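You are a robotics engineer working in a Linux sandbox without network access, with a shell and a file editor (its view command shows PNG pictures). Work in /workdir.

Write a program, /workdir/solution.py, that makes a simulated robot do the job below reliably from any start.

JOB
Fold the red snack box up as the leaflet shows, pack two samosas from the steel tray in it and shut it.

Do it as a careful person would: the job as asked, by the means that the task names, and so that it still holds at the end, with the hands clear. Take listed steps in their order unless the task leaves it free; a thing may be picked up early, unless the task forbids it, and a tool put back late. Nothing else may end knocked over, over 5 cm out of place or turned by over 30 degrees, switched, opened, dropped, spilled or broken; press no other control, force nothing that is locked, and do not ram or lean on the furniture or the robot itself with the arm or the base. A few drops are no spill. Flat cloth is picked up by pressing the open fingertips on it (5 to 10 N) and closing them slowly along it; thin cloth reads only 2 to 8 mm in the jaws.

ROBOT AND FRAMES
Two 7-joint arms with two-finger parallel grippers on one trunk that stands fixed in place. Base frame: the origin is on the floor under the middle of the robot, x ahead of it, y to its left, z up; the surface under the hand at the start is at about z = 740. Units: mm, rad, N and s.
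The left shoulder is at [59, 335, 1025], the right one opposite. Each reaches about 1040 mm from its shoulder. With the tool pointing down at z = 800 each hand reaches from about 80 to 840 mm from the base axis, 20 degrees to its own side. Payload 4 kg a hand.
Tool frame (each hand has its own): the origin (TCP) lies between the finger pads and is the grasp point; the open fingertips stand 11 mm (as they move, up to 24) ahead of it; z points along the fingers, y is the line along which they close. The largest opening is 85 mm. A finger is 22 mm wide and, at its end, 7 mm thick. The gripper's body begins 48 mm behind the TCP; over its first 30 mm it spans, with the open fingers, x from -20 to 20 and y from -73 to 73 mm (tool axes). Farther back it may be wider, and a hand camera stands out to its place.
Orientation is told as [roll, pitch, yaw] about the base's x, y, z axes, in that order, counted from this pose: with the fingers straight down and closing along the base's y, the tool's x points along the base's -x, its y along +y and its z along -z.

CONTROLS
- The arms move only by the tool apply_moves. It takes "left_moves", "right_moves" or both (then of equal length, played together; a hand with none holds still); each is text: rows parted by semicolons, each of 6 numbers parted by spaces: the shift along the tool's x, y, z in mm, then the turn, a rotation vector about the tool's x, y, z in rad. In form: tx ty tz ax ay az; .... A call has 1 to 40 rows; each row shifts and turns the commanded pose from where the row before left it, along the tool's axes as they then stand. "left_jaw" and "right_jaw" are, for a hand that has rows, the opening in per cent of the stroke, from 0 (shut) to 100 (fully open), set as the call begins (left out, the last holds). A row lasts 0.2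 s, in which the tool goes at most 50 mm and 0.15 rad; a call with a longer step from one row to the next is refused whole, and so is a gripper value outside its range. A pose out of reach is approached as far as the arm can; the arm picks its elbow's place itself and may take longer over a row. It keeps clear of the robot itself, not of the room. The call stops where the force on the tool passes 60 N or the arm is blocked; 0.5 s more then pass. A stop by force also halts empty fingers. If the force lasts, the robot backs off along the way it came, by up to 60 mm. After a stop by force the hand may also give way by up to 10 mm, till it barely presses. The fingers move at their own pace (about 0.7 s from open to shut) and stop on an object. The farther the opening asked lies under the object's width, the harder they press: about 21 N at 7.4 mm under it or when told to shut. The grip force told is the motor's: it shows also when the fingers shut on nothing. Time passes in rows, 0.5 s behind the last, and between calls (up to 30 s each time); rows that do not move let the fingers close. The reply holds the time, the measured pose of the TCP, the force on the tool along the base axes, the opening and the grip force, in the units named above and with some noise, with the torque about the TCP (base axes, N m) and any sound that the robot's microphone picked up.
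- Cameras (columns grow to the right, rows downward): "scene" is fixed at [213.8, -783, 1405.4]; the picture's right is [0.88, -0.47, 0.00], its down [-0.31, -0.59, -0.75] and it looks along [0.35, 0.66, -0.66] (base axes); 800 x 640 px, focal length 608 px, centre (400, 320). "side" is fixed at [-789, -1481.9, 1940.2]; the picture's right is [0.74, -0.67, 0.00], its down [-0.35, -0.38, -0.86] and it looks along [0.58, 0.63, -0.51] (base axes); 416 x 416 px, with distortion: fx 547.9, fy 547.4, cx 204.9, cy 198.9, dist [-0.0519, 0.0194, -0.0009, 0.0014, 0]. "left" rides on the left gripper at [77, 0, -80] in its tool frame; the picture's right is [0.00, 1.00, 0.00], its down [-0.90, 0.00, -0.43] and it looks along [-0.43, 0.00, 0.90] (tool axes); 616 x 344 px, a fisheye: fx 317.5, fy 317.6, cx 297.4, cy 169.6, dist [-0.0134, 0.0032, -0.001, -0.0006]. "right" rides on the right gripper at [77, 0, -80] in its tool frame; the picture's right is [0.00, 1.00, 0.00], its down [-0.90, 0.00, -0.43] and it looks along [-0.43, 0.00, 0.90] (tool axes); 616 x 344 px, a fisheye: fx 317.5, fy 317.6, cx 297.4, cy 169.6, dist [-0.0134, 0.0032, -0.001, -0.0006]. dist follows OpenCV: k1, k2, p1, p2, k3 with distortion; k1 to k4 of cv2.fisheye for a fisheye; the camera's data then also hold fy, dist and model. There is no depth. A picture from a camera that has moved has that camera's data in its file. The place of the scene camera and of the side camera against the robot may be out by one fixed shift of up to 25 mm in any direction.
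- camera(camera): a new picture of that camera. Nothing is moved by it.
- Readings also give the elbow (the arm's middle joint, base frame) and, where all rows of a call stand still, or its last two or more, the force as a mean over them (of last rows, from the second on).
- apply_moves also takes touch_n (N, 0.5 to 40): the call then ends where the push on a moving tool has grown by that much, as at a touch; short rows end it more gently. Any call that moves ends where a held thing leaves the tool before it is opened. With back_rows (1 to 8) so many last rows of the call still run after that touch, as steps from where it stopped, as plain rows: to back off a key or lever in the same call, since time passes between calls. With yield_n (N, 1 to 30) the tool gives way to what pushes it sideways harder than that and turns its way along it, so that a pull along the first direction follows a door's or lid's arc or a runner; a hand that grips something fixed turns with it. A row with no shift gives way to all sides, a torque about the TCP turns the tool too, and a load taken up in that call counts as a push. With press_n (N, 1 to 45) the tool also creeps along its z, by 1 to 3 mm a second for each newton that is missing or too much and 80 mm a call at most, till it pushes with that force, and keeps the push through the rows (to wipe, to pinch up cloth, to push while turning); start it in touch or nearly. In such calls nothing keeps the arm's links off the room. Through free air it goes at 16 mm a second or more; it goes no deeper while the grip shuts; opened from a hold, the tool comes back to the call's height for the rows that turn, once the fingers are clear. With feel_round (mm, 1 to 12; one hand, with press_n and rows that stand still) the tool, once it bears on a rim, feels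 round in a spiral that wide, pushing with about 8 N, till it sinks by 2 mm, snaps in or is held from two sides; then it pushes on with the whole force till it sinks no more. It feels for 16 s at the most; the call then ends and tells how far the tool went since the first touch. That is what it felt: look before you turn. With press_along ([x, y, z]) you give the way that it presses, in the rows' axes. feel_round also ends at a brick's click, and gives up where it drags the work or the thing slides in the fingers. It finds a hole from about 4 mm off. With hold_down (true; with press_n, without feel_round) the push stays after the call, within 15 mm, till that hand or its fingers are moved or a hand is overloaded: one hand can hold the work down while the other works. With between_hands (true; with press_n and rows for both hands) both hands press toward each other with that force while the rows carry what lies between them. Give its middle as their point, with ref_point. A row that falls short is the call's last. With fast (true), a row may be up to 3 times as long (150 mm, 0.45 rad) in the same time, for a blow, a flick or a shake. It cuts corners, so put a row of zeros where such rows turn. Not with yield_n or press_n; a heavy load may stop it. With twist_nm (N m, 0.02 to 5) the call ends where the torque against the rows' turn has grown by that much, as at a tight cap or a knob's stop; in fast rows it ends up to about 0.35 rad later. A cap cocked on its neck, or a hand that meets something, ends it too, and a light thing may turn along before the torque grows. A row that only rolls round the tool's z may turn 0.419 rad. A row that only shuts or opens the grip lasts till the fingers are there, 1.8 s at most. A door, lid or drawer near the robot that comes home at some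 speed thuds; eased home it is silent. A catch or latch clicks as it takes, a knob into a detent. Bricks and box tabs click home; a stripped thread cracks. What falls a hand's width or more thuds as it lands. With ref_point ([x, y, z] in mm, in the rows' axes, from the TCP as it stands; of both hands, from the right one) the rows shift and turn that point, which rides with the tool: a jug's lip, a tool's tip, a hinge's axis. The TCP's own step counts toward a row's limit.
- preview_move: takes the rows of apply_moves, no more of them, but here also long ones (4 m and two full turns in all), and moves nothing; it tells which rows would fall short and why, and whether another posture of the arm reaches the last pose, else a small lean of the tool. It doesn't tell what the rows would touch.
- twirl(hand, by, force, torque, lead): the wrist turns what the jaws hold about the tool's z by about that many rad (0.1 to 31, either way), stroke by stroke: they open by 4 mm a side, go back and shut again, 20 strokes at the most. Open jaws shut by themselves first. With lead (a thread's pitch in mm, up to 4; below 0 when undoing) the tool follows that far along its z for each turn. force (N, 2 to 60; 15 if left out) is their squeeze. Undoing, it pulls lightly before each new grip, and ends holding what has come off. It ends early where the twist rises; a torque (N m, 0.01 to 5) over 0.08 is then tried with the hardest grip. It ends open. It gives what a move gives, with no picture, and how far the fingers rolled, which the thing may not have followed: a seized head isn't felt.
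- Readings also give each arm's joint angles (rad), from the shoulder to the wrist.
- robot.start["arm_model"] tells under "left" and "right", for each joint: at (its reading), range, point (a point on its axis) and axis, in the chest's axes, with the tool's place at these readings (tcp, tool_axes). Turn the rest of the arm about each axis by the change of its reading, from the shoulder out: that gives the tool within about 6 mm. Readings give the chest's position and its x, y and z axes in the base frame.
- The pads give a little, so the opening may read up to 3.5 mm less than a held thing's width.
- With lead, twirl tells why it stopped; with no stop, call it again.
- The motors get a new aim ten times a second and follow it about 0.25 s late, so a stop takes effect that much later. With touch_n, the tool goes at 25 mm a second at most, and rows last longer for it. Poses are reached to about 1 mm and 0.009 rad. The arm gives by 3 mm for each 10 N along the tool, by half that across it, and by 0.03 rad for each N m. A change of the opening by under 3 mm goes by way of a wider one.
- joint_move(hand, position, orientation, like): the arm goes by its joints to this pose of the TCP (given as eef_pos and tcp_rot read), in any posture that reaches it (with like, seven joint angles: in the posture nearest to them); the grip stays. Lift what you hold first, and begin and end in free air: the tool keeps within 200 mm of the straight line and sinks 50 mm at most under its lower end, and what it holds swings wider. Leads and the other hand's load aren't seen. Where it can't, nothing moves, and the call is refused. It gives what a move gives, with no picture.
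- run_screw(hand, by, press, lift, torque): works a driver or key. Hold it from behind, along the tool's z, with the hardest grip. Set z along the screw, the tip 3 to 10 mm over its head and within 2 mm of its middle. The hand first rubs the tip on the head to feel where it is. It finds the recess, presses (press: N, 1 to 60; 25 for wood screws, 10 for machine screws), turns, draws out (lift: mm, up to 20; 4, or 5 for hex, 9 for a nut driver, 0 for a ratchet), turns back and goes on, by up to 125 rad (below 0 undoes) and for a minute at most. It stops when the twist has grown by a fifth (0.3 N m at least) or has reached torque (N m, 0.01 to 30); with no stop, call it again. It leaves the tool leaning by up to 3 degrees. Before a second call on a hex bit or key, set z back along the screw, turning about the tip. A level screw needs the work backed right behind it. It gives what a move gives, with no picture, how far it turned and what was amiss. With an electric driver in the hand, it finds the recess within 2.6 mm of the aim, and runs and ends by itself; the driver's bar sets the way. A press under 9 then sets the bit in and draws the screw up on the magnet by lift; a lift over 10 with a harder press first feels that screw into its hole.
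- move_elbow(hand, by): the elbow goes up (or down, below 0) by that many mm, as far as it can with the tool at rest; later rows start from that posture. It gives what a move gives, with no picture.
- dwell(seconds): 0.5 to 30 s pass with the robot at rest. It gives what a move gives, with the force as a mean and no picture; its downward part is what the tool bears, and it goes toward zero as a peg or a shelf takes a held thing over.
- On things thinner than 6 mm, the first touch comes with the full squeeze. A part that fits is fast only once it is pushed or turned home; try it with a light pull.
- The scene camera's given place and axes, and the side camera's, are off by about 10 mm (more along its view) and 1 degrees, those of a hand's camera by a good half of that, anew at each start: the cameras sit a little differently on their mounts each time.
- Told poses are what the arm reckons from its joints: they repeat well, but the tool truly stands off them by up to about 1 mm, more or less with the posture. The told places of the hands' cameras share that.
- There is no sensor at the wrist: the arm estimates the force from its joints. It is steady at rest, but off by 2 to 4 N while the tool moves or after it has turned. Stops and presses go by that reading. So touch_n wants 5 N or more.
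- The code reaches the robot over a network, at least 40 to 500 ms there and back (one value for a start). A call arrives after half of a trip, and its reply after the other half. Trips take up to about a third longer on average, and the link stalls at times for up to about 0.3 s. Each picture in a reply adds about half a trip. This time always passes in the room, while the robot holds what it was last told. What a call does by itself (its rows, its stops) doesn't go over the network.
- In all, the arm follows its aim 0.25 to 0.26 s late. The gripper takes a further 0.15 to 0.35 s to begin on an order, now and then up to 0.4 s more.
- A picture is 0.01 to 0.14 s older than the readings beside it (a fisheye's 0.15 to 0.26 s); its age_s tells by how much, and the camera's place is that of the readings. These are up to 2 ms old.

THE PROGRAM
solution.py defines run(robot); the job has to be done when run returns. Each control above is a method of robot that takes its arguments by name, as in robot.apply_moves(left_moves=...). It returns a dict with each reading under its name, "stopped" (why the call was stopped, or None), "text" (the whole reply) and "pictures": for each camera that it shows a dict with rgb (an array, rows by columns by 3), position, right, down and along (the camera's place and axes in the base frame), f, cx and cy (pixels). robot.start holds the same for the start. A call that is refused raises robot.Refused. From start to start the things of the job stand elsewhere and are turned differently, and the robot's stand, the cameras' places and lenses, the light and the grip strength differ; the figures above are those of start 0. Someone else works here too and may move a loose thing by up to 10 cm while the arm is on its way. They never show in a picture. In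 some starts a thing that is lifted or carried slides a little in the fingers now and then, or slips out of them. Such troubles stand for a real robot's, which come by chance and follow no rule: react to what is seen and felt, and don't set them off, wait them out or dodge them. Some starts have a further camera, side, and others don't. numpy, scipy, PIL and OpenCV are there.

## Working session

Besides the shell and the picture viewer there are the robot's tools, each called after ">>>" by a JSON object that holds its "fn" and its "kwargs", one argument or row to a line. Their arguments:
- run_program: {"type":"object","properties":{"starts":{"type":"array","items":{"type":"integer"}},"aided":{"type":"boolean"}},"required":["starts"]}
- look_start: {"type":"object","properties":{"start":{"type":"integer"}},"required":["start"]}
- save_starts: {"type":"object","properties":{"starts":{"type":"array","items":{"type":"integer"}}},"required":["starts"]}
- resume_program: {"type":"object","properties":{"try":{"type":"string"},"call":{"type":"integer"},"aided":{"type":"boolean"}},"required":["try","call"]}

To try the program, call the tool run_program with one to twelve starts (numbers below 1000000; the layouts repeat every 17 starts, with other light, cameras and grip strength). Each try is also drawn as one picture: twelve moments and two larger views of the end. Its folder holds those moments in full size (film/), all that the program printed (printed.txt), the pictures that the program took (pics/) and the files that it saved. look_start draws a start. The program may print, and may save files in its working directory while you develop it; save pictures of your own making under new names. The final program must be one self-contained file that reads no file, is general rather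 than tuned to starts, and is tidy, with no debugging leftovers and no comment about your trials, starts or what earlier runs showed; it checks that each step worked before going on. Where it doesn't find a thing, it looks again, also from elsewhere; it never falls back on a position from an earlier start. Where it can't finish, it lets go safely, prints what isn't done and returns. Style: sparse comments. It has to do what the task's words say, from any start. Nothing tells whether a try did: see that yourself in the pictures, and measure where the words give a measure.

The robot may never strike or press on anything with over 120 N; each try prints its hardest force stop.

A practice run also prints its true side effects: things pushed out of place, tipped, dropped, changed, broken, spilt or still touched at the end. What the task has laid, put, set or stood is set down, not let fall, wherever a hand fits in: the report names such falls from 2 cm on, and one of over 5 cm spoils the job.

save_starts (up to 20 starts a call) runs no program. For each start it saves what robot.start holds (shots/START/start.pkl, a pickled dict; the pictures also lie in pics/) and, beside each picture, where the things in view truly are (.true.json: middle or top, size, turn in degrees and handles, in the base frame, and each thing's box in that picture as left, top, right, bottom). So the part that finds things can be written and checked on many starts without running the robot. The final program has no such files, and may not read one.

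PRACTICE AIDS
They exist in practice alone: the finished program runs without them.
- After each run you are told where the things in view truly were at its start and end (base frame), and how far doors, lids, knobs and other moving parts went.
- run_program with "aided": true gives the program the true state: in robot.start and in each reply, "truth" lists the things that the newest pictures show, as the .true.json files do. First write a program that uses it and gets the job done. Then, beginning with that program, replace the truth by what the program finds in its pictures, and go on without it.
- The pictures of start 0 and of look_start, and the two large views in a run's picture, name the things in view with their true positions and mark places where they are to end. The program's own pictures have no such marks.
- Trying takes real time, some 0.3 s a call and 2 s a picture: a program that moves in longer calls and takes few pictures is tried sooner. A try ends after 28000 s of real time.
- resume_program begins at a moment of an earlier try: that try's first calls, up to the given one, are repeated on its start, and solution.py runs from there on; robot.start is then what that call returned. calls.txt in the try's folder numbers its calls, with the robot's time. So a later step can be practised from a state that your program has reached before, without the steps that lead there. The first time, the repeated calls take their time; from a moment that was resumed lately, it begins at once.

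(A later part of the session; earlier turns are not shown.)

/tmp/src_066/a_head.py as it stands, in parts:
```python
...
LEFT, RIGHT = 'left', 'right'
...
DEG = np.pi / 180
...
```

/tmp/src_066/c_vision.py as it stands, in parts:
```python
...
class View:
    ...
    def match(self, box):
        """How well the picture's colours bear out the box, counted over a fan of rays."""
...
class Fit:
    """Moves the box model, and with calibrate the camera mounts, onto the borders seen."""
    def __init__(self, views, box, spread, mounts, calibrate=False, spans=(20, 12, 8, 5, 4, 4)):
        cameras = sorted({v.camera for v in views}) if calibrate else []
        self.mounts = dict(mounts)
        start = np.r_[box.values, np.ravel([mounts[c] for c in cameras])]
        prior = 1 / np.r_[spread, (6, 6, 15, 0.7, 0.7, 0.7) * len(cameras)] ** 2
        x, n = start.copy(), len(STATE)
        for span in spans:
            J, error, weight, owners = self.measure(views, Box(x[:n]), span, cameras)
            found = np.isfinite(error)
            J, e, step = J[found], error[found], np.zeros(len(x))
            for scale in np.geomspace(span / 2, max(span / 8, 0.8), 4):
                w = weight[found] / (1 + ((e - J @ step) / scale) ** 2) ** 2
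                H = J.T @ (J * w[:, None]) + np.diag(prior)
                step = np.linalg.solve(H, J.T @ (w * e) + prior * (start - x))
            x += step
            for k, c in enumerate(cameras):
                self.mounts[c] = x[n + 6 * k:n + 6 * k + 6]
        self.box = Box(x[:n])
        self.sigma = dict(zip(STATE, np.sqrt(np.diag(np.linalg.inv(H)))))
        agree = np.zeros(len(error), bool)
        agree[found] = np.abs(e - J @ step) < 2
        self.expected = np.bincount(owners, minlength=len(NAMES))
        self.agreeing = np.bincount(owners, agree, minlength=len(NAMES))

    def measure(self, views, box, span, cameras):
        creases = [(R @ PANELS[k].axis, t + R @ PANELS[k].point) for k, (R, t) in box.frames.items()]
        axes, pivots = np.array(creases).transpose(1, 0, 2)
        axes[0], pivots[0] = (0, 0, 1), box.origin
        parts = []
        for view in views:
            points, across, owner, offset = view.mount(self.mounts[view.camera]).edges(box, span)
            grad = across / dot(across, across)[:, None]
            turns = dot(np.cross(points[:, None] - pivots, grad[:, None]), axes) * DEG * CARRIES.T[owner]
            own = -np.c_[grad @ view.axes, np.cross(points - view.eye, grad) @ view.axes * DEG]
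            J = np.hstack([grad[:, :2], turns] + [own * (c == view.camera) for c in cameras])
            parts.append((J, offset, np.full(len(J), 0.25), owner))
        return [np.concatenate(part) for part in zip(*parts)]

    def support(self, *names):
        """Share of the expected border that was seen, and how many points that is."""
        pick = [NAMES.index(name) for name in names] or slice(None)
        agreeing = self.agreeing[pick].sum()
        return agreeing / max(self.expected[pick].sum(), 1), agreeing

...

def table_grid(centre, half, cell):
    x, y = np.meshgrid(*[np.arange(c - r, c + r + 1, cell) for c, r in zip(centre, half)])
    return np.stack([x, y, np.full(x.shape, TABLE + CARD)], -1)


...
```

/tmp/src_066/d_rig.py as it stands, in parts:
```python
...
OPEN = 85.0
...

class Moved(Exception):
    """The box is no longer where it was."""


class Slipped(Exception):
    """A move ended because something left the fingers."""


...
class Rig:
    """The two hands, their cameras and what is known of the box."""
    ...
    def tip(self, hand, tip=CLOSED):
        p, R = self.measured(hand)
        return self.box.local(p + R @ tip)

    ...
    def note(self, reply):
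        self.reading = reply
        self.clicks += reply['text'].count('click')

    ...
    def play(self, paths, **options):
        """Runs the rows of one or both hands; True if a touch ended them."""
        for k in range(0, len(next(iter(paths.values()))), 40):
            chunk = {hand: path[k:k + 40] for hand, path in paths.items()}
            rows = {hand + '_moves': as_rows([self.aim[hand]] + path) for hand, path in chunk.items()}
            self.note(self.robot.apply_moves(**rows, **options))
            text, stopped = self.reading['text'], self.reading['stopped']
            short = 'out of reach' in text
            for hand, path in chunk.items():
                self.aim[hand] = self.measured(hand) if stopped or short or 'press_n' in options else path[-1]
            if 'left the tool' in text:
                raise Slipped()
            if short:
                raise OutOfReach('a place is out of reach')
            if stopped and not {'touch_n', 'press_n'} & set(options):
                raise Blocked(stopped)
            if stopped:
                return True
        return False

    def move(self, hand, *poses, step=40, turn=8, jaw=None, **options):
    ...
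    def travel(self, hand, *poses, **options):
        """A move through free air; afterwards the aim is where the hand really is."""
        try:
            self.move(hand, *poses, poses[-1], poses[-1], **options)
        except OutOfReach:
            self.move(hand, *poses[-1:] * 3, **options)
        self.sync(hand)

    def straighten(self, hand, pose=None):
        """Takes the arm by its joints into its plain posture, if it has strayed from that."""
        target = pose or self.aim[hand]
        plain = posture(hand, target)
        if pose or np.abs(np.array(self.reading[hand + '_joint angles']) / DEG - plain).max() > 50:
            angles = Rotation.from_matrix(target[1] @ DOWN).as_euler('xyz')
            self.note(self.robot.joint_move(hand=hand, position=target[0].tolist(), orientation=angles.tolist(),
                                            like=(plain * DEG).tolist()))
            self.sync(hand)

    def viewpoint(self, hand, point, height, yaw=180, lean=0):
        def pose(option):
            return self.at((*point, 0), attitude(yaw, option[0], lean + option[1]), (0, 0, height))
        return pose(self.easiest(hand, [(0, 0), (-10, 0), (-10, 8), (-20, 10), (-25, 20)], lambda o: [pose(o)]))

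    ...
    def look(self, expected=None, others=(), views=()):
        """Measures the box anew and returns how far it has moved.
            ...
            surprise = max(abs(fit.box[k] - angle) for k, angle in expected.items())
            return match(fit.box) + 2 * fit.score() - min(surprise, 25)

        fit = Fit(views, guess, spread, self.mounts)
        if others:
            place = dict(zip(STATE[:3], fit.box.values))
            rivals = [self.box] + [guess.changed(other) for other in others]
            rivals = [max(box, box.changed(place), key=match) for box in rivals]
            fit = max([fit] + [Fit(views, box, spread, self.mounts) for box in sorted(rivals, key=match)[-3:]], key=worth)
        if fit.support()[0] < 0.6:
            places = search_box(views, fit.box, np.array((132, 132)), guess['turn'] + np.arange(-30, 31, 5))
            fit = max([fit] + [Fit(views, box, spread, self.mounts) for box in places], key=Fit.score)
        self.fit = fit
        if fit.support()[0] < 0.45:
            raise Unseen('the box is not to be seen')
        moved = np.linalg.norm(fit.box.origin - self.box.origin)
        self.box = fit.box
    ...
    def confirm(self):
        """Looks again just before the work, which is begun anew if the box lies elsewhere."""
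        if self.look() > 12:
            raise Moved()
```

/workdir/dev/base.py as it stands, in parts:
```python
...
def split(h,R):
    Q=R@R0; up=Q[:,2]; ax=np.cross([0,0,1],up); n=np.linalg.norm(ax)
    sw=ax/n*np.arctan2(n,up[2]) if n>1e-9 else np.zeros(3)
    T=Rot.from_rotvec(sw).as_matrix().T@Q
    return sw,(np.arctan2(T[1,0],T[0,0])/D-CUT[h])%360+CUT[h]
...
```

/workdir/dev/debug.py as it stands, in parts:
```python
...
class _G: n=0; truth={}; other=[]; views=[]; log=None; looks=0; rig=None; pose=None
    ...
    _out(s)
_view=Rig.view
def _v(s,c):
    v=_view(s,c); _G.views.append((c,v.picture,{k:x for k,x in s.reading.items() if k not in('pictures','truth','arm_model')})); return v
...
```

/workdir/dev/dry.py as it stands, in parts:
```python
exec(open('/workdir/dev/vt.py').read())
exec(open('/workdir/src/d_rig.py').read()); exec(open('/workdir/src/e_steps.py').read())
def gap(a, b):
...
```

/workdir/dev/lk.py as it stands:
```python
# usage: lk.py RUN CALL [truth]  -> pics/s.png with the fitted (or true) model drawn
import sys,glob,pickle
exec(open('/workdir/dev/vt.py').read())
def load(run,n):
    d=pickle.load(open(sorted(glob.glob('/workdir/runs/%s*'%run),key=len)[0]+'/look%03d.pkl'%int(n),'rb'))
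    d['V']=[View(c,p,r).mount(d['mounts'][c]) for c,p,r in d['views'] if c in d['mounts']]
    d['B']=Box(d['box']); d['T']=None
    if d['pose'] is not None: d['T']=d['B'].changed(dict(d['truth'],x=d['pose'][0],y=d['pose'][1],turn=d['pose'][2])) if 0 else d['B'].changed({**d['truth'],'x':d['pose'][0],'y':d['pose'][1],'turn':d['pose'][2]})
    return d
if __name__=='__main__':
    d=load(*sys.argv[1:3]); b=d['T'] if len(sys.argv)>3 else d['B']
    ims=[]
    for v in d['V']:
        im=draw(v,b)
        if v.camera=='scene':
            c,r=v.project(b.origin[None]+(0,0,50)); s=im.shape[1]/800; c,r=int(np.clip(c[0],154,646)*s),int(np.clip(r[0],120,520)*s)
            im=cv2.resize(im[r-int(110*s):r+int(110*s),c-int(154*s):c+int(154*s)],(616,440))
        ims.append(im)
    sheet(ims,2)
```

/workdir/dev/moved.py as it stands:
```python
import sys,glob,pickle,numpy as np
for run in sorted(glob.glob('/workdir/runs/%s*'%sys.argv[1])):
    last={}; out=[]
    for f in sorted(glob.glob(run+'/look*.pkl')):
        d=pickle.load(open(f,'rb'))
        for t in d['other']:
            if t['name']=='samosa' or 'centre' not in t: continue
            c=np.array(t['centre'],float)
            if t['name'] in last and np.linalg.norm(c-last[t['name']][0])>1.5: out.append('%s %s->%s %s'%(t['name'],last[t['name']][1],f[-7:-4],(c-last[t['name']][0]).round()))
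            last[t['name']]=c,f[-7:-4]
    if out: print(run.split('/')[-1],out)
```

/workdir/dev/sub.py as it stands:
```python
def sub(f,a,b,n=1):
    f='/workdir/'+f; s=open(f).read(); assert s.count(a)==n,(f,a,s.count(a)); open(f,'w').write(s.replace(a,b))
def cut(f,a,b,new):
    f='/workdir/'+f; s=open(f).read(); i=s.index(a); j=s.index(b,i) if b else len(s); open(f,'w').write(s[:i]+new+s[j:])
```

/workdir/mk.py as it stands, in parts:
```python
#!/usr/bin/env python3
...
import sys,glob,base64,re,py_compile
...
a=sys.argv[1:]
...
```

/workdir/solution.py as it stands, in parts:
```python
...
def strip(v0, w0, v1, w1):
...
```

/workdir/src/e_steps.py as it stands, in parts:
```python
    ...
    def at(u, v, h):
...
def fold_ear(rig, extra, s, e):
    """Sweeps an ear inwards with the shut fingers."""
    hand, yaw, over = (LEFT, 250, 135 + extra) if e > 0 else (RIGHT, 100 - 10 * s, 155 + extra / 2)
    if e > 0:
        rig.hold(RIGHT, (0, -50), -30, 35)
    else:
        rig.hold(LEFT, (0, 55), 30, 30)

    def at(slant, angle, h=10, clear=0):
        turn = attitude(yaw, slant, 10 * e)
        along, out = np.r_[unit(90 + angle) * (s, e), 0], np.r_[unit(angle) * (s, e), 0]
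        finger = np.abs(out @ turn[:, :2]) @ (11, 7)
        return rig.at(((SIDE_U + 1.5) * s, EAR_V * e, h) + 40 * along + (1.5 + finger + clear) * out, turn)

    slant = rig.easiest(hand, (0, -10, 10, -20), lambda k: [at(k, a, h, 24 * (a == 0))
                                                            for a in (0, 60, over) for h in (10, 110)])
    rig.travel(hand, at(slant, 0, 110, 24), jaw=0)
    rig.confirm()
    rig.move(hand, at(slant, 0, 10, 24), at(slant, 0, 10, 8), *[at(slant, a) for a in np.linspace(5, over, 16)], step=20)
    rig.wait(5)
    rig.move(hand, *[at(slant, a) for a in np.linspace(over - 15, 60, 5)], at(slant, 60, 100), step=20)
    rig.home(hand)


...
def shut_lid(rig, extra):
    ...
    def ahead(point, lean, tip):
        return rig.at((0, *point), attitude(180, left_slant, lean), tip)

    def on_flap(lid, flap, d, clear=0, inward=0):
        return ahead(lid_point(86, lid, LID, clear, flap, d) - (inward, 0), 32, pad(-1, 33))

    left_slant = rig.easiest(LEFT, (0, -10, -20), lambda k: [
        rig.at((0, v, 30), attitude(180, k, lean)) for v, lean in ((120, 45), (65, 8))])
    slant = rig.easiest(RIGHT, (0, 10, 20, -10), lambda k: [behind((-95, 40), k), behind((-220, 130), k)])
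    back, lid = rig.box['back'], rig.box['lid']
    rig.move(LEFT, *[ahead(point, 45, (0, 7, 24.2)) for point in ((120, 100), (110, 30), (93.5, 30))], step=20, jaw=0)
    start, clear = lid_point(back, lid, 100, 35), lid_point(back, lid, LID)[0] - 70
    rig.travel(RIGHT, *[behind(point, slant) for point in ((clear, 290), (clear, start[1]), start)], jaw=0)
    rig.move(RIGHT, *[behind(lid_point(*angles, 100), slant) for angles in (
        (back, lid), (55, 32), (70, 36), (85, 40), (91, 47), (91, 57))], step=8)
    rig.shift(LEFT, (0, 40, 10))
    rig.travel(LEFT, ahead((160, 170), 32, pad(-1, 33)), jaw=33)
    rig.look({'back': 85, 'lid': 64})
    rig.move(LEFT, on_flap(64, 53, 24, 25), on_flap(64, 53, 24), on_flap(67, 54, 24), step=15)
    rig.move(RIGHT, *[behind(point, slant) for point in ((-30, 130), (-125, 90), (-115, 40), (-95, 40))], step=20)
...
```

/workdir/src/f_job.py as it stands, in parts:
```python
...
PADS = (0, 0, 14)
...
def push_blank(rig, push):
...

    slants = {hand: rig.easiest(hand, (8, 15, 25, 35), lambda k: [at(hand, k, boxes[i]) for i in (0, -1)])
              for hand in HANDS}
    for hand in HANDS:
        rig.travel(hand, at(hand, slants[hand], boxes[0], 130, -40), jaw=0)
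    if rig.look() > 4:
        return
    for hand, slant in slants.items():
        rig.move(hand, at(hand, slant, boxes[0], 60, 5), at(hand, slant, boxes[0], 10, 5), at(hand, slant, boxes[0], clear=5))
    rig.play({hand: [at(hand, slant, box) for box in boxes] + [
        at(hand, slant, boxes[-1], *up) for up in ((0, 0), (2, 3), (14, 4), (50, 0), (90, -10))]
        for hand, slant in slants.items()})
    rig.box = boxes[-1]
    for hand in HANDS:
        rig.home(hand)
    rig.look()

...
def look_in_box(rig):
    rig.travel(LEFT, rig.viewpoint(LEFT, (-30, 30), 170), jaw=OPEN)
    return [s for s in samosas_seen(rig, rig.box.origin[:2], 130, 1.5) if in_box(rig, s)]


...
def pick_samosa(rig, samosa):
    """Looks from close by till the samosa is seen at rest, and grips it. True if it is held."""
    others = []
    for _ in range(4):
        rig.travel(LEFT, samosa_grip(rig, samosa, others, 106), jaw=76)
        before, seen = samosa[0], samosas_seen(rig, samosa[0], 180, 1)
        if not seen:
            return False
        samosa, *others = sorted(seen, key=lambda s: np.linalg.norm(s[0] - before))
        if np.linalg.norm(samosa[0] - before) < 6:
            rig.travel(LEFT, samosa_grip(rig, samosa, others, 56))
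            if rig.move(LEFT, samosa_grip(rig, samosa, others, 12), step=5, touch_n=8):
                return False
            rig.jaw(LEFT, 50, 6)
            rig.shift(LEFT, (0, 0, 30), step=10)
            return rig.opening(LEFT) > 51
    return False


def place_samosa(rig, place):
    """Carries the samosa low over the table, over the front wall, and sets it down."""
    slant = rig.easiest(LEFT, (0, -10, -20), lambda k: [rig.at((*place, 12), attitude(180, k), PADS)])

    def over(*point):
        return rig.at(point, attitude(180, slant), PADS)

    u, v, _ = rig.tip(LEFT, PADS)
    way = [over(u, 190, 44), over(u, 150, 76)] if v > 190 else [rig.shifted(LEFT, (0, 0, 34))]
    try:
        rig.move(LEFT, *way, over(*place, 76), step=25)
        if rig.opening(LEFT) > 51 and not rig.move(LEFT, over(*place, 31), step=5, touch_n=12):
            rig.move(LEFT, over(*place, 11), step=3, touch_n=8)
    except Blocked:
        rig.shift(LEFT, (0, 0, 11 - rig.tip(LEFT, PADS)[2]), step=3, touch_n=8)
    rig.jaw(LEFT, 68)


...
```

```bash
cd /workdir && awk '/#16[0-9] /,/#186 /' runs/068_start305/log.txt | cut -c1-150 | head -40; grep -E 'PLACE|survey' runs/066_start103/log.txt runs/068_start305/log.txt; awk '/#35 /,/#43 /' runs/066_start103/log.txt | cut -c1-130; ls runs/068_start305/film runs/068_start305/pics | head -30
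```

```text
LOOK #161 * err[-0.5 -1.1 -0.5] Sf=81 Sn=81 Eff=78 Efn=78 Ebf=91 Ebn=95(92) sup 0.87/359
STEP 6 call 161 roll the front wall t=351
  #162 fold_front:820 l[ -0. 210. 100.] F[-2.  1. -1.] o0  box[0.6 1.1 0.5] 
  #163 look:685 l[ -0. 210. 100.] F[-3.  1. -2.] o0  box[0.6 1.1 0.5] 
LOOK #165  err[-1.4 -1.  -0.5] Sf=81 Sn=81 Eff=79 Efn=78 Ebf=91 Ebn=96(92) sup 0.88/215
  #166 fold_front:823 l[  0. 210.   8.] F[-2.  0. -2.] o0  box[1.4 0.9 0.5] 
  #167 fold_front:825 l[ -0. 201.   0.] F[-3. 11.  7.] o0  box[1.4 0.9 0.5] 
  #168 fold_front:826 l[  0. 180.  44.] F[-1.  7.  2.] o0 F=5 I=15 T=34 box[1.2 0.5 0.6] 
  #169 fold_front:827 l[  0. 179.  44.] F[-2.  7.  1.] o0 T=36 box[1.2 0.5 0.6] 
  #170 fold_front:828 l[ -0. 199.  10.] F[-2. 13.  3.] o0 F=-0 I=4 T=16 box[1.2 0.5 0.6] 
  #171 fold_front:831 l[-0. 61. 85.] F[-0.  2.  1.] o0 Sf=78 Sn=78 Eff=97 F=92 I=11 T=32 Efn=97 box[1.  0.1 0.3] 
  #172 fold_front:833 l[ 0. 54. 42.] F[-3. -0. 14.] o0 Sf=82 Sn=82 Eff=92 F=91 I=93 T=23 Efn=92 box[1.  0.1 0.3] 
  #173 fold_front:835 l[ 0. 56. 35.] F[-1. -1.  4.] o0 Sf=84 Sn=84 I=98 T=31 box[1.  0.1 0.3] 
  #174 fold_front:836 l[ -0. 167. 126.] F[-2.  0. -1.] o0 Sf=82 Sn=82 Eff=81 F=51 I=56 T=17 Efn=81 box[1.  0.1 0.3] 
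  #175 home:645 l[ 50. 160. 196.] F[-2.  2. -2.] o0  box[1.  0.1 0.3] 
  #176 look_twice:716 l[ 50. 161. 196.] F[-1.  1. -2.] o0  box[1.  0.1 0.3] 
  #178 look_twice:720 l[-41. 130. 196.] F[-1. -1.  0.] o0  box[1.  0.1 0.3] 
  #179 look:685 l[-41. 130. 196.] F[-0. -1. -0.] o0  box[1.  0.1 0.3] 
LOOK #181 * err[-0.7 -0.4 -0.3] Sf=82 Sn=82 Eff=79 Efn=78(81) Ebf=90 Ebn=95(92) F=50 T=20(17) I=52(56) sup 0.80/298
STEP 7 call 181 lock the front wall t=403
  #182 lock_front:871 l[-48. 185. 110.] F[-1. -0. -1.] o50  box[0.7 0.4 0.3] 
  #183 look:685 l[-48. 185. 110.] F[-1.  0. -0.] o50  box[0.7 0.4 0.3] 
LOOK #185  err[-0.4 -0.6  0. ] Sf=82 Sn=83 Eff=79 Efn=78(81) Ebf=89 Ebn=95(92) F=49 T=19 I=51(56) sup 0.64/93
  #186 lock_front:873 l[-48. 166.  55.] F[-1. -0. -1.] o50  box[ 0.4  0.6 -0. ] 
runs/066_start103/log.txt:  #5 survey:1084 r[   0. -131.  239.] F[-1. -2.  1.] o85  box[-8.  14.2 -1.4] 
runs/066_start103/log.txt:  #6 survey:1085 r[   0. -131.  239.] F[-1. -2.  1.] o85  box[-8.  14.2 -1.4] 
runs/066_start103/log.txt:  #8 survey:1084 r[ 50. -80. 239.] F[-0. -1.  0.] o85  box[-8.  14.2 -1.4] 
runs/066_start103/log.txt:  #9 survey:1085 r[ 50. -80. 239.] F[-0. -1.  1.] o85  box[-8.  14.2 -1.4] 
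runs/066_start103/log.txt:  #11 survey:1084 r[  0. -40. 239.] F[ 0. -0. -0.] o85  box[-8.  14.2 -1.4] 
runs/066_start103/log.txt:  #12 survey:1085 r[  0. -40. 239.] F[-0. -0. -0.] o85  box[-8.  14.2 -1.4] 
runs/066_start103/log.txt:  #14 survey:1084 r[  -0. -100.  119.] F[-1. -2.  1.] o85  box[-8.  14.2 -1.4] 
runs/066_start103/log.txt:  #15 survey:1085 r[  -0. -100.  119.] F[-0. -2.  1.] o85  box[-8.  14.2 -1.4] 
runs/066_start103/log.txt:  #17 survey:1087 r[-244. -239.  300.] F[-0. -0.  0.] o85  box[-8.  14.1 -1.5] 
runs/066_start103/log.txt:  #18 survey:1084 l[  2.  -1. 240.] F[-1. -5.  0.] o85  box[-8.  14.2 -1.4] 
runs/066_start103/log.txt:  #19 survey:1085 l[  2.  -1. 240.] F[-1. -4. -0.] o85  box[-8.  14.2 -1.4] 
runs/066_start103/log.txt:  #21 survey:1084 l[ 51.  39. 240.] F[-2. -3. -0.] o85  box[-8.  14.2 -1.4] 
runs/066_start103/log.txt:  #22 survey:1085 l[ 51.  39. 240.] F[-1. -4.  0.] o85  box[-8.  14.2 -1.4] 
runs/066_start103/log.txt:  #24 survey:1084 l[ -1.  60. 239.] F[-1. -4.  0.] o85  box[-8.  14.2 -1.4] 
runs/066_start103/log.txt:  #25 survey:1085 l[ -1.  60. 239.] F[-1. -4.  0.] o85  box[-8.  14.2 -1.4] 
runs/066_start103/log.txt:  #27 survey:1084 l[  1. 100. 119.] F[-1. -4.  0.] o85  box[-8.  14.2 -1.4] 
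runs/066_start103/log.txt:  #28 survey:1085 l[  1. 100. 119.] F[-1. -4.  0.] o85  box[-8.  14.2 -1.4] 
runs/066_start103/log.txt:  #30 survey:1087 l[261. 458. 299.] F[-3. -4. -1.] o85  box[-8.  14.1 -1.5] 
runs/066_start103/log.txt:LOOK #30 survey [ 424.5 -138.5   35. ] err[ 1.3 -1.3  0.4] 
runs/066_start103/log.txt:PLACE [ 424.5 -138.5   35. ] [-36 -38] [ 440.  -134.1   -3. ] [12.  40.8]
runs/066_start103/log.txt:PLACE [ 429.6 -138.5   -0.4] [0 0] [ 429.6 -138.5   -0.4] [55.9 55.9]
runs/068_start305/log.txt:  #5 survey:1090 r[   1. -130.  240.] F[-1.  4. -1.] o85  box[ 6.2  0.3 -2.1] 
runs/068_start305/log.txt:  #6 survey:1091 r[   1. -130.  240.] F[-0.  4. -1.] o85  box[ 6.2  0.3 -2.1] 
runs/068_start305/log.txt:  #8 survey:1090 r[ 50. -80. 239.] F[-2.  5. -1.] o85  box[ 6.2  0.3 -2.1] 
runs/068_start305/log.txt:  #9 survey:1091 r[ 50. -80. 239.] F[-1.  5. -1.] o85  box[ 6.2  0.3 -2.1] 
runs/068_start305/log.txt:  #11 survey:1090 r[  0. -40. 239.] F[ 2.  4. -1.] o85  box[ 6.2  0.3 -2.1] 
runs/068_start305/log.txt:  #12 survey:1091 r[  0. -40. 239.] F[ 2.  4. -1.] o85  box[ 6.2  0.3 -2.1] 
runs/068_start305/log.txt:  #14 survey:1090 r[  -1. -100.  119.] F[ 0.  6. -2.] o85  box[ 6.2  0.3 -2.1] 
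runs/068_start305/log.txt:  #15 survey:1091 r[  -1. -100.  119.] F[ 0.  5. -2.] o85  box[ 6.2  0.3 -2.1] 
runs/068_start305/log.txt:  #17 survey:1093 r[-152. -335.  300.] F[-0.  7. -3.] o85  box[ 6.2  0.1 -2. ] 
runs/068_start305/log.txt:  #18 survey:1090 l[  2.  -1. 238.] F[-1.  4. -1.] o85  box[ 6.2  0.3 -2.1] 
runs/068_start305/log.txt:  #19 survey:1091 l[  2.  -1. 239.] F[-1.  4. -1.] o85  box[ 6.2  0.3 -2.1] 
runs/068_start305/log.txt:  #21 survey:1090 l[ 50.  40. 239.] F[-3.  5. -1.] o85  box[ 6.2  0.3 -2.1] 
runs/068_start305/log.txt:  #22 survey:1091 l[ 50.  40. 239.] F[-3.  5. -1.] o85  box[ 6.2  0.3 -2.1] 
runs/068_start305/log.txt:  #24 survey:1090 l[  0.  60. 240.] F[-2.  3. -1.] o85  box[ 6.2  0.3 -2.1] 
runs/068_start305/log.txt:  #25 survey:1091 l[  0.  60. 239.] F[-2.  3. -1.] o85  box[ 6.2  0.3 -2.1] 
runs/068_start305/log.txt:  #27 survey:1090 l[ -1. 100. 119.] F[-1.  5. -1.] o85  box[ 6.2  0.3 -2.1] 
runs/068_start305/log.txt:  #28 survey:1091 l[ -1. 100. 119.] F[-2.  5. -1.] o85  box[ 6.2  0.3 -2.1] 
runs/068_start305/log.txt:  #30 survey:1093 l[115. 483. 298.] F[-3.  4. -2.] o85  box[ 6.2  0.1 -2. ] 
runs/068_start305/log.txt:LOOK #30 survey [ 426.  -113.1   15.4] err[ 0.1 -1.2 -0.6] 
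runs/068_start305/log.txt:PLACE [ 426.  -113.1   15.4] [-28 -14] [ 417.6 -114.4    1.4] [25.6 32. ]
runs/068_start305/log.txt:PLACE [ 414.5 -117.4    1.9] [0 0] [ 414.5 -117.4    1.9] [32.8 32.8]
LOOK #35  err[ 1.2 -2.1  0.4]  sup 0.97/195
  #36 push_blank:1164 l[-157.   51.    2.] F[-1. -4. -1.] o0  box[ 0.3  2.4 -0.4] 
  #37 push_blank:1164 r[ 146. -239.    0.] F[ 0. -1.  4.] o0  box[ 0.3  2.4 -0.4] 
  #38 push_blank:1165 l[-66. 123.  89.] F[-1. -2.  0.] o0  box[  5.1  -0.7 -35.6] 
  #39 home:645 l[ 49. 160. 196.] F[ 1. -4. -2.] o0  box[-11.   -3.5   2.4] 
  #40 home:645 r[  50. -171.  197.] F[ 2. -2.  0.] o0  box[-11.   -3.5   2.4] 
  #41 look:685 r[  50. -171.  197.] F[ 2. -1.  0.] o0  box[-11.   -3.5   2.4] 
LOOK #43  err[ 0.7 -1.5  0.2]  sup 0.98/449
runs/068_start305/film:
00_0s.png
01_25s.png
02_53s.png
03_84s.png
04_112s.png
05_146s.png
06_191s.png
07_240s.png
08_304s.png
09_358s.png
10_446s.png
11_542s.png

runs/068_start305/pics:
000_left.json
000_left.png
000_right.json
000_right.png
000_scene.json
000_scene.png
000_side.json
000_side.png
006_scene.json
006_scene.png
010_right.json
010_right.png
014_right.json
014_right.png
017_right.json
```

```bash
cd /workdir && python3 - <<'EOF'
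import pickle,numpy as np,glob
from PIL import Image
d=pickle.load(open('runs/066_start103/look035.pkl','rb'))
print([t for t in d['other'] if t['name']=='leaflet'])
d2=pickle.load(open('runs/068_start305/look165.pkl','rb'))
print([t for t in d2['other'] if 'tray' in t['name']], d2['pose'])
for c,p,r in d['views']: print(c,r['right_eef_pos'],r['right_tcp_rot'],r['right_elbow'])
ims=[Image.fromarray(v[1]['rgb']) for v in d['views']]+[Image.fromarray(v[1]['rgb']) for v in d2['views']]
sc=Image.open('runs/066_start103/pics/000_scene.png').resize((616,493))
f=sorted(glob.glob('runs/066_start103/film/*.png')); print(f[:3])
W=Image.new('RGB',(1232,344*2+493))
for k,i in enumerate(ims[:4]): W.paste(i,(616*(k%2),344*(k//2)))
W.paste(sc,(0,688)); W.paste(Image.open(f[2]).convert('RGB').resize((616,493)),(616,688))
W.save('/tmp/a.png')
EOF
```

```text
[{'name': 'leaflet', 'centre': [731.0, -51.0, 873.0], 'size': [420.0, 193.0, 265.0], 'yaw': -75.0, 'tilt': 0, 'foot_top_z': [740.0, 1005.0]}]
[{'name': 'steel tray', 'centre': [406.0, 213.0, 745.0], 'size': [120.0, 210.0, 10.0], 'yaw': 18.0, 'tilt': 0, 'foot_top_z': [740.0, 750.0]}] [ 418.4        -117.6           3.95291552]
left [640.4, -279.2, 892.5] [-0.14, 0.0, 2.184] [337.1, -397.1, 1333.9]
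right [640.4, -279.2, 892.5] [-0.14, 0.0, 2.184] [337.1, -397.1, 1333.9]
['runs/066_start103/film/00_0s.png', 'runs/066_start103/film/01_36s.png', 'runs/066_start103/film/02_68s.png']
```

View /tmp/a.png

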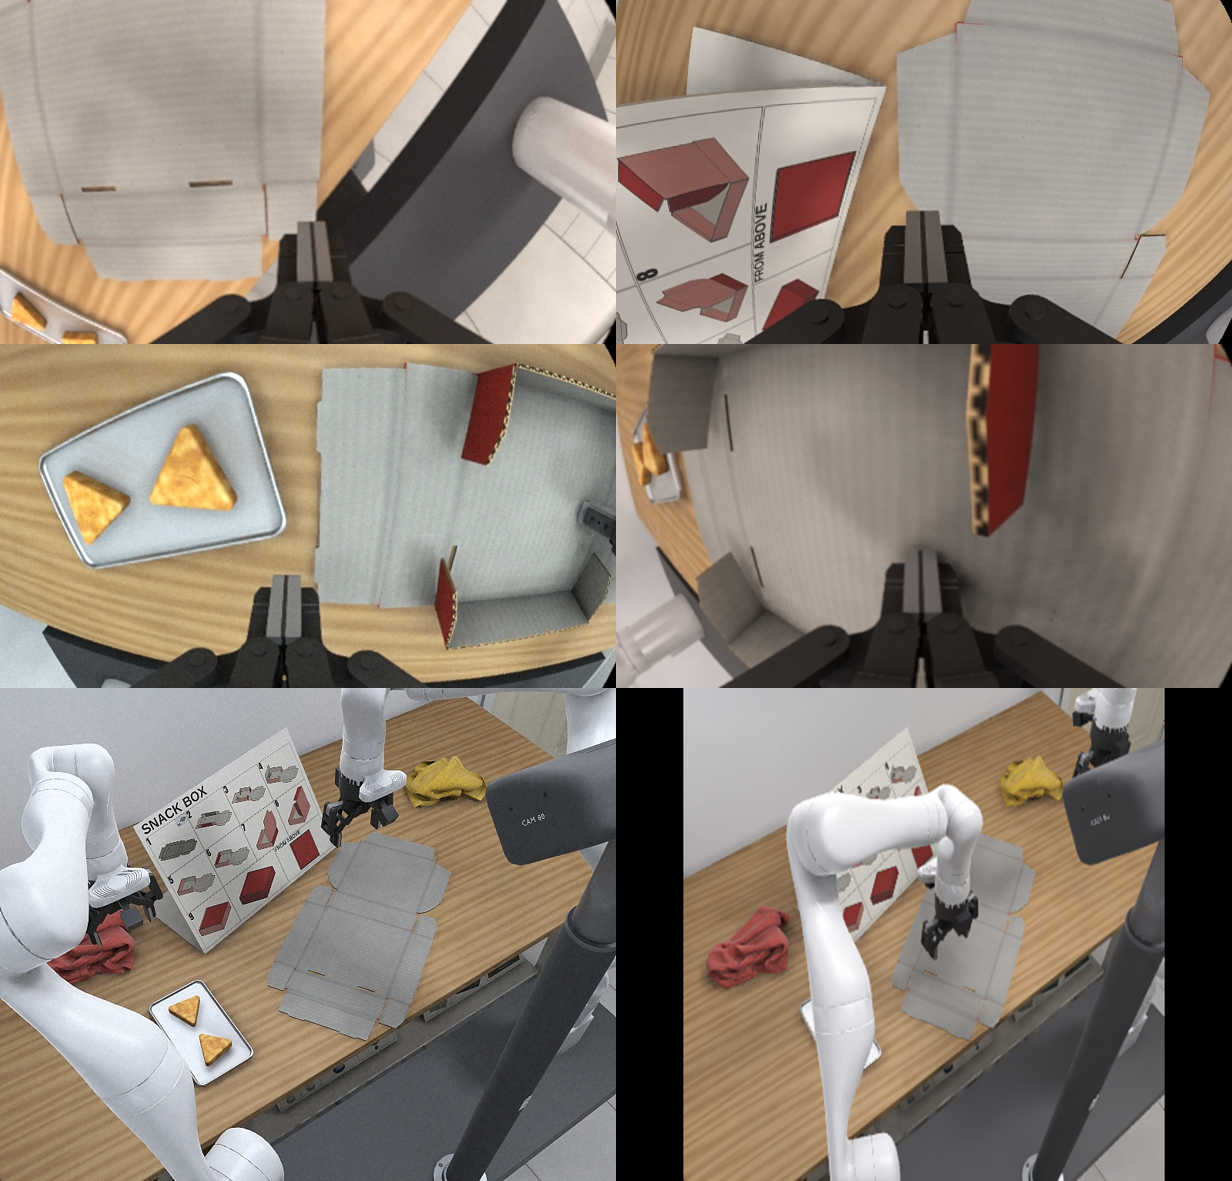

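```bash
cd /workdir && ./mk.py final && python3 - <<'EOF'
import ast,re,collections
src=open('solution.py').read(); t=ast.parse(src)
names=collections.Counter(); defs=set()
for n in ast.walk(t):
    if isinstance(n,ast.Name):
        (names.update([n.id]) if isinstance(n.ctx,ast.Load) else defs.add(n.id))
    elif isinstance(n,ast.Attribute):
        (names.update([n.attr]) if isinstance(n.ctx,ast.Load) else defs.add(n.attr))
    elif isinstance(n,(ast.FunctionDef,ast.ClassDef)): defs.add(n.name)
print('unused',[d for d in defs if not names[d]])
for f in ast.walk(t):
    if isinstance(f,ast.FunctionDef):
        used={n.id for n in ast.walk(f) if isinstance(n,ast.Name) and isinstance(n.ctx,ast.Load)}
        st={n.id for n in ast.walk(f) if isinstance(n,ast.Name) and isinstance(n.ctx,ast.Store)}|{a.arg for a in f.args.args}
        u=st-used-{'_','self'}
        if u: print(f.name,u)
print(len(src.split('\n')),'lines; long:',[(i+1,len(l)) for i,l in enumerate(src.split('\n')) if len(l)>120])
print([l.strip() for l in src.split('\n') if '#' in l and '---' not in l])
EOF
grep -n 'support(\|\.fit\b\|sigma\|\.expected\|\.agreeing' src/*.py | cut -c1-150; grep -n 'sigma\|\.fit' dev/debug.py dev/dry.py dev/lk.py | cut -c1-120
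```

```text
unused ['__init__', 'sigma', 'run', '_', '__getitem__']
roll_wing {'extra'}
pack_samosas {'extra'}
1395 lines; long: [(703, 122), (802, 121), (1170, 126)]
['# Stages of pinching the front strips, so far apart that the jaws never go by way of a wider opening.', '# The top strip now wedges on the ears, so that the inner crease takes the rest of the fold.', '# The top strip has taken too much of the fold: levering over the ears shifts it to the inner crease.', "free[:, max(edge - 4, 0):edge + 2] = 1  # the table's near edge needs less room than things do", "# The near edge may lie flush with the table's: there the fingers sink only after the first bit.", '# Expected are the angles that the step should leave, others what else may come of it.']
src/c_vision.py:159:        self.sigma = dict(zip(STATE, np.sqrt(np.diag(np.linalg.inv(H)))))
src/c_vision.py:162:        self.expected = np.bincount(owners, minlength=len(NAMES))
src/c_vision.py:163:        self.agreeing = np.bincount(owners, agree, minlength=len(NAMES))
src/c_vision.py:179:    def support(self, *names):
src/c_vision.py:182:        agreeing = self.agreeing[pick].sum()
src/c_vision.py:183:        return agreeing / max(self.expected[pick].sum(), 1), agreeing
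src/c_vision.py:186:        return self.agreeing.sum() - 0.5 * self.expected.sum()
src/d_rig.py:98:        self.box = self.fit = self.holder = self.held = self.mover = None
src/d_rig.py:269:        if fit.support()[0] < 0.6:
src/d_rig.py:272:        self.fit = fit
src/d_rig.py:273:        if fit.support()[0] < 0.45:
src/f_job.py:32:        if min(Fit([view], fit.box, FLAT / 100, fit.mounts, spans=(4,)).support()[0] for view in views) > 0.6:
src/f_job.py:313:        rig.inspect(step.expected, step.others)
dev/debug.py:43:    if rig.fit: s+=' sup %.2f/%d'%rig.fit.support()
```

```bash
cd /workdir && cat > /tmp/e4.py <<'EOF'
exec(open('/workdir/dev/sub.py').read())
cut('src/c_vision.py',"        self.sigma = dict","    def measure","""        self.expected, self.agreeing = len(error), np.sum(np.abs(e - J @ step) < 2)

""")
sub('src/c_vision.py',"J, error, weight, owners = self.measure","J, error = self.measure")
sub('src/c_vision.py',"w = weight[found] / (1 +","w = 0.25 / (1 +")
sub('src/c_vision.py',"parts.append((J, offset, np.full(len(J), 0.25), owner))","parts.append((J, offset))")
cut('src/c_vision.py',"    def support(self, *names)","def table_grid",'''    def support(self):
        """Share of the expected border that was seen."""
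        return self.agreeing / max(self.expected, 1)

    def score(self):
        return self.agreeing - 0.5 * self.expected


''')
sub('src/d_rig.py',"fit.support()[0]","fit.support()",2)
sub('src/f_job.py',".support()[0]",".support()")
sub('src/d_rig.py',"self.box = self.fit = self.holder","self.box = self.holder")
sub('src/d_rig.py',"        self.fit = fit\n","")
sub('src/d_rig.py','''class Slipped(Exception):
    """A move ended because something left the fingers."""
''','')
sub('src/d_rig.py','''class Moved(Exception):
    """The box is no longer where it was."""


''','''class Slipped(Blocked):
    """Something left the fingers."""


class Moved(Exception):
    """The box is no longer where it was."""
''')
sub('src/d_rig.py',"raise Slipped()","raise Slipped('something left the fingers')")
sub('src/d_rig.py','''            self.note(self.robot.joint_move(hand=hand, position=target[0].tolist(), orientation=angles.tolist(),
                                            like=(plain * DEG).tolist()))
''','''            with suppress(self.robot.Refused):
                self.note(self.robot.joint_move(hand=hand, position=target[0].tolist(),
                                                orientation=angles.tolist(), like=(plain * DEG).tolist()))
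''')
sub('src/f_job.py',"Looks from close by till the samosa is seen at rest, and grips it. True if it is held.","Looks from close by till two sightings agree, and grips the samosa. True if it is held.")
sub('src/f_job.py','''        rig.move(hand, at(hand, slant, boxes[0], 60, 5), at(hand, slant, boxes[0], 10, 5), at(hand, slant, boxes[0], clear=5))''',
'''        rig.move(hand, *[at(hand, slant, boxes[0], h, 5) for h in (60, 10, 0)])''')
sub('src/d_rig.py','''            fit = max([fit] + [Fit(views, box, spread, self.mounts) for box in sorted(rivals, key=match)[-3:]], key=worth)''',
'''            rivals = sorted(rivals, key=match)[-3:]
            fit = max([fit] + [Fit(views, box, spread, self.mounts) for box in rivals], key=worth)''')
sub('src/e_steps.py','''    rig.move(hand, at(slant, 0, 10, 24), at(slant, 0, 10, 8), *[at(slant, a) for a in np.linspace(5, over, 16)], step=20)''',
'''    sweep = [at(slant, a) for a in np.linspace(5, over, 16)]
    rig.move(hand, at(slant, 0, 10, 24), at(slant, 0, 10, 8), *sweep, step=20)''')
sub('dev/debug.py',"    if rig.fit: s+=' sup %.2f/%d'%rig.fit.support()\n","    for f in _G.fits:\n        if f.box is rig.box: s+=' sup %.2f/%d'%(f.support(),f.agreeing)\n    _G.fits=[]\n")
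sub('dev/debug.py',"_view=Rig.view\n","_G.fits=[]; _fi=Fit.__init__\ndef _f(s,*a,**k): _fi(s,*a,**k); _G.fits.append(s)\nFit.__init__=_f\n_view=Rig.view\n")
EOF
python3 /tmp/e4.py && sed -n 8,36p src/d_rig.py && python3 - <<'EOF'
import glob,pickle,re,numpy as np
n=0
for run in sorted(glob.glob('/workdir/runs/0[56][0-9]_*')):
    try: log=open(run+'/log.txt').read()
    except: continue
    if 'survey' not in log: continue
    n+=1; ev=[]
    # box jumps between consecutive calls outside push_blank
    prev=None
    for l in log.split('\n'):
        if l.startswith('LOOK'): prev=None; continue
        m=re.search(r'^  #(\d+) (\w+):.* box\[\s*(\S+)\s+(\S+)\s+(\S+)\s*\]',l)
        if m:
            p=np.array([float(x) for x in m.groups()[2:4]])
            if prev is not None and np.linalg.norm(p-prev[0])>18 and 'push_blank' not in (m[2],prev[1]) : ev.append((m[1],m[2],(p-prev[0]).round()))
            prev=p,m[2]
    # samosas before the pack step
    call=re.search(r'STEP \d+ call (\d+) pack',log); pts=[]
    for f in sorted(glob.glob(run+'/look*.pkl')):
        if call and int(f[-7:-4])>int(call[1])+12: break
        for t in pickle.load(open(f,'rb'))['other']:
            if t['name']=='samosa' and all(np.linalg.norm(np.array(t['centre'])-q)>8 for q in pts): pts.append(np.array(t['centre']))
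    if ev or len(pts)>2: print(run.split('/')[-1],ev,pts if len(pts)>2 else '')
print(n)
EOF
```

```text
class Blocked(Exception):
    """A move ended early."""


class OutOfReach(Blocked):
    """The arm fell short of a row."""


class Unseen(Blocked):
    """The pictures do not show the box."""


class Slipped(Blocked):
    """Something left the fingers."""


class Moved(Exception):
    """The box is no longer where it was."""


def attitude(yaw, slant=0, lean=0):
    """Hand turned by yaw, its wrist tipped by slant towards +u and by lean towards +v."""
    return rx(-lean) @ ry(slant) @ rz(yaw)


def parked(hand):
    return np.array(PARK[hand], float), rz(180) @ DOWN
056_start14 [('45', 'home', array([-30.,  -1.])), ('63', 'home', array([-22.,  -1.]))] 
057_start1 [('243', 'fold_back', array([ 4., 25.])), ('253', 'fold_back', array([-5., 28.])), ('280', 'fold_back', array([ 4., 21.]))] 
057_start13 [('224', 'fold_back', array([ 2., 25.])), ('235', 'fold_back', array([-2., 19.])), ('236', 'fold_back', array([  0., -25.])), ('250', 'fold_back', array([ 3., 35.])), ('261', 'fold_back', array([-2., 20.])), ('262', 'fold_back', array([  1., -25.])), ('276', 'fold_back', array([ 1., 32.]))] 
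057_start9 [('264', 'fold_back', array([ 5., 29.])), ('278', 'retreat', array([-0., 18.]))] 
058_start13 [('208', 'fold_back', array([ 3., 27.]))] 
060_start15 [('195', 'home', array([51., 87.])), ('199', 'inspect', array([-24.,   7.]))] 
060_start16 [('207', 'home', array([28., 27.]))] 
060_start3 [('439', 'shut_lid', array([ 9., 18.])), ('456', 'shut_lid', array([ 8., 18.])), ('473', 'shut_lid', array([ 9., 18.]))] 
060_start6 [('207', 'home', array([50., 90.])), ('211', 'inspect', array([-30.,  11.]))] 
060_start8 [('200', 'home', array([-5., 19.]))] 
060_start9 [('206', 'home', array([50., 89.])), ('210', 'inspect', array([-32.,  12.]))] 
063_start16 [] [array([417., 172., 753.]), array([393., 252., 753.]), array([420., 161., 753.]), array([394., 240., 753.])]
61
```

```bash
cd /workdir && cat > dev/sup.py <<'EOF'
import glob,re,sys,collections,numpy as np
S=collections.defaultdict(list)
for pat in sys.argv[1:]:
  for run in sorted(glob.glob('/workdir/runs/%s*'%pat)):
    step='-'; who=''
    for l in open(run+'/log.txt'):
        m=re.match(r'STEP (\d+)',l)
        if m: step=int(m[1])
        m=re.match(r'  #\d+ (\w+):',l)
        if m and m[1]!='look': who=m[1]
        m=re.search(r'^LOOK.*err\[\s*(\S+)\s+(\S+)\s+(\S+)\s*\].*sup (\S+)/(\d+)',l)
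        if m: S[str(step).zfill(2),'twice' if who=='look_twice' else 'once'].append([np.hypot(float(m[1]),float(m[2])),abs(float(m[3])),float(m[4]),int(m[5])])
for k,v in sorted(S.items()):
    v=np.array(v); print(*k,len(v),'err max %.1f %.1f'%tuple(v[:,:2].max(0)),'sup min %.2f med %.2f'%(v[:,2].min(),np.median(v[:,2])),'n min %d'%v[:,3].min())
EOF
python3 dev/sup.py 066 067
```

```text
-0 once 50 err max 3.2 0.6 sup min 0.78 med 0.97 n min 120
00 once 22 err max 2.6 0.5 sup min 0.91 med 0.99 n min 202
00 twice 22 err max 2.9 0.7 sup min 0.92 med 0.97 n min 438
01 once 22 err max 2.1 0.4 sup min 0.74 med 0.89 n min 138
01 twice 22 err max 2.9 0.7 sup min 0.89 med 0.94 n min 372
02 once 22 err max 3.7 0.7 sup min 0.66 med 0.86 n min 136
02 twice 22 err max 2.6 0.6 sup min 0.87 med 0.92 n min 390
03 once 23 err max 2.8 0.7 sup min 0.77 med 0.86 n min 139
03 twice 23 err max 2.7 0.6 sup min 0.87 med 0.92 n min 390
04 once 22 err max 2.9 0.8 sup min 0.64 med 0.82 n min 127
04 twice 22 err max 1.8 0.5 sup min 0.84 med 0.88 n min 339
05 once 22 err max 2.5 0.7 sup min 0.80 med 0.86 n min 164
05 twice 22 err max 2.0 0.7 sup min 0.86 med 0.88 n min 357
06 once 22 err max 2.3 0.6 sup min 0.72 med 0.86 n min 173
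06 twice 22 err max 2.1 0.5 sup min 0.79 med 0.82 n min 283
07 once 34 err max 2.0 0.6 sup min 0.64 med 0.77 n min 96
07 twice 34 err max 2.3 0.6 sup min 0.87 med 0.94 n min 656
08 once 50 err max 4.1 0.5 sup min 0.34 med 0.85 n min 38
08 twice 33 err max 1.6 0.8 sup min 0.73 med 0.92 n min 220
09 once 20 err max 2.8 0.9 sup min 0.80 med 0.95 n min 92
09 twice 20 err max 2.3 0.9 sup min 0.82 med 0.86 n min 237
10 twice 40 err max 4.0 1.0 sup min 0.78 med 0.91 n min 121
11 twice 20 err max 2.9 0.7 sup min 0.80 med 0.85 n min 250
12 twice 20 err max 2.6 1.1 sup min 0.81 med 0.89 n min 245
13 once 20 err max 1.3 0.6 sup min 0.86 med 0.93 n min 160
13 twice 20 err max 1.4 0.6 sup min 0.89 med 0.92 n min 698
14 twice 23 err max 1.3 0.6 sup min 0.89 med 0.94 n min 580
15 once 20 err max 2.1 0.7 sup min 0.76 med 0.91 n min 187
15 twice 20 err max 1.8 0.7 sup min 0.63 med 0.78 n min 328
```

```bash
cd /workdir && cat > /tmp/e5.py <<'EOF'
exec(open('/workdir/dev/sub.py').read())
sub('src/f_job.py','''    rig.travel(LEFT, rig.viewpoint(LEFT, (-30, 30), 170), jaw=OPEN)
''','''    rig.travel(LEFT, rig.viewpoint(LEFT, (-30, 30), 170), jaw=OPEN)
    rig.look()
''')
sub('src/f_job.py','''    u, v, _ = rig.tip(LEFT, PADS)
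    way =''','''    with suppress(Unseen):
        rig.look()
    u, v, _ = rig.tip(LEFT, PADS)
    way =''')
sub('src/e_steps.py','''    back, lid = rig.box['back'], rig.box['lid']
    rig.move(LEFT, *[ahead(point, 45, (0, 7, 24.2)) for point in ((120, 100), (110, 30), (93.5, 30))], step=20, jaw=0)
''','''    rig.travel(LEFT, ahead((120, 100), 45, (0, 7, 24.2)), jaw=0)
    rig.confirm()
    rig.move(LEFT, *[ahead(point, 45, (0, 7, 24.2)) for point in ((110, 30), (93.5, 30))], step=20)
    back, lid = rig.box['back'], rig.box['lid']
''')
EOF
python3 /tmp/e5.py && python3 dev/t8.py | head -4 && ./mk.py && rm -rf /tmp/src_069 && cp -r src /tmp/src_069; python3 -c "print([(s,s%17) for s in (443,461,479,497,516,534,553,571,590,608)])"
```

```text
(442, -46, -4)  | gaps 
(410, -50, -5) bend_near_wing.R -7 | gaps 
(446, -165, -8)  | gaps 
(448, -266, -8) raise_near_side.R -1 | gaps 
[(443, 1), (461, 2), (479, 3), (497, 4), (516, 6), (534, 7), (553, 9), (571, 10), (590, 12), (608, 13)]
```

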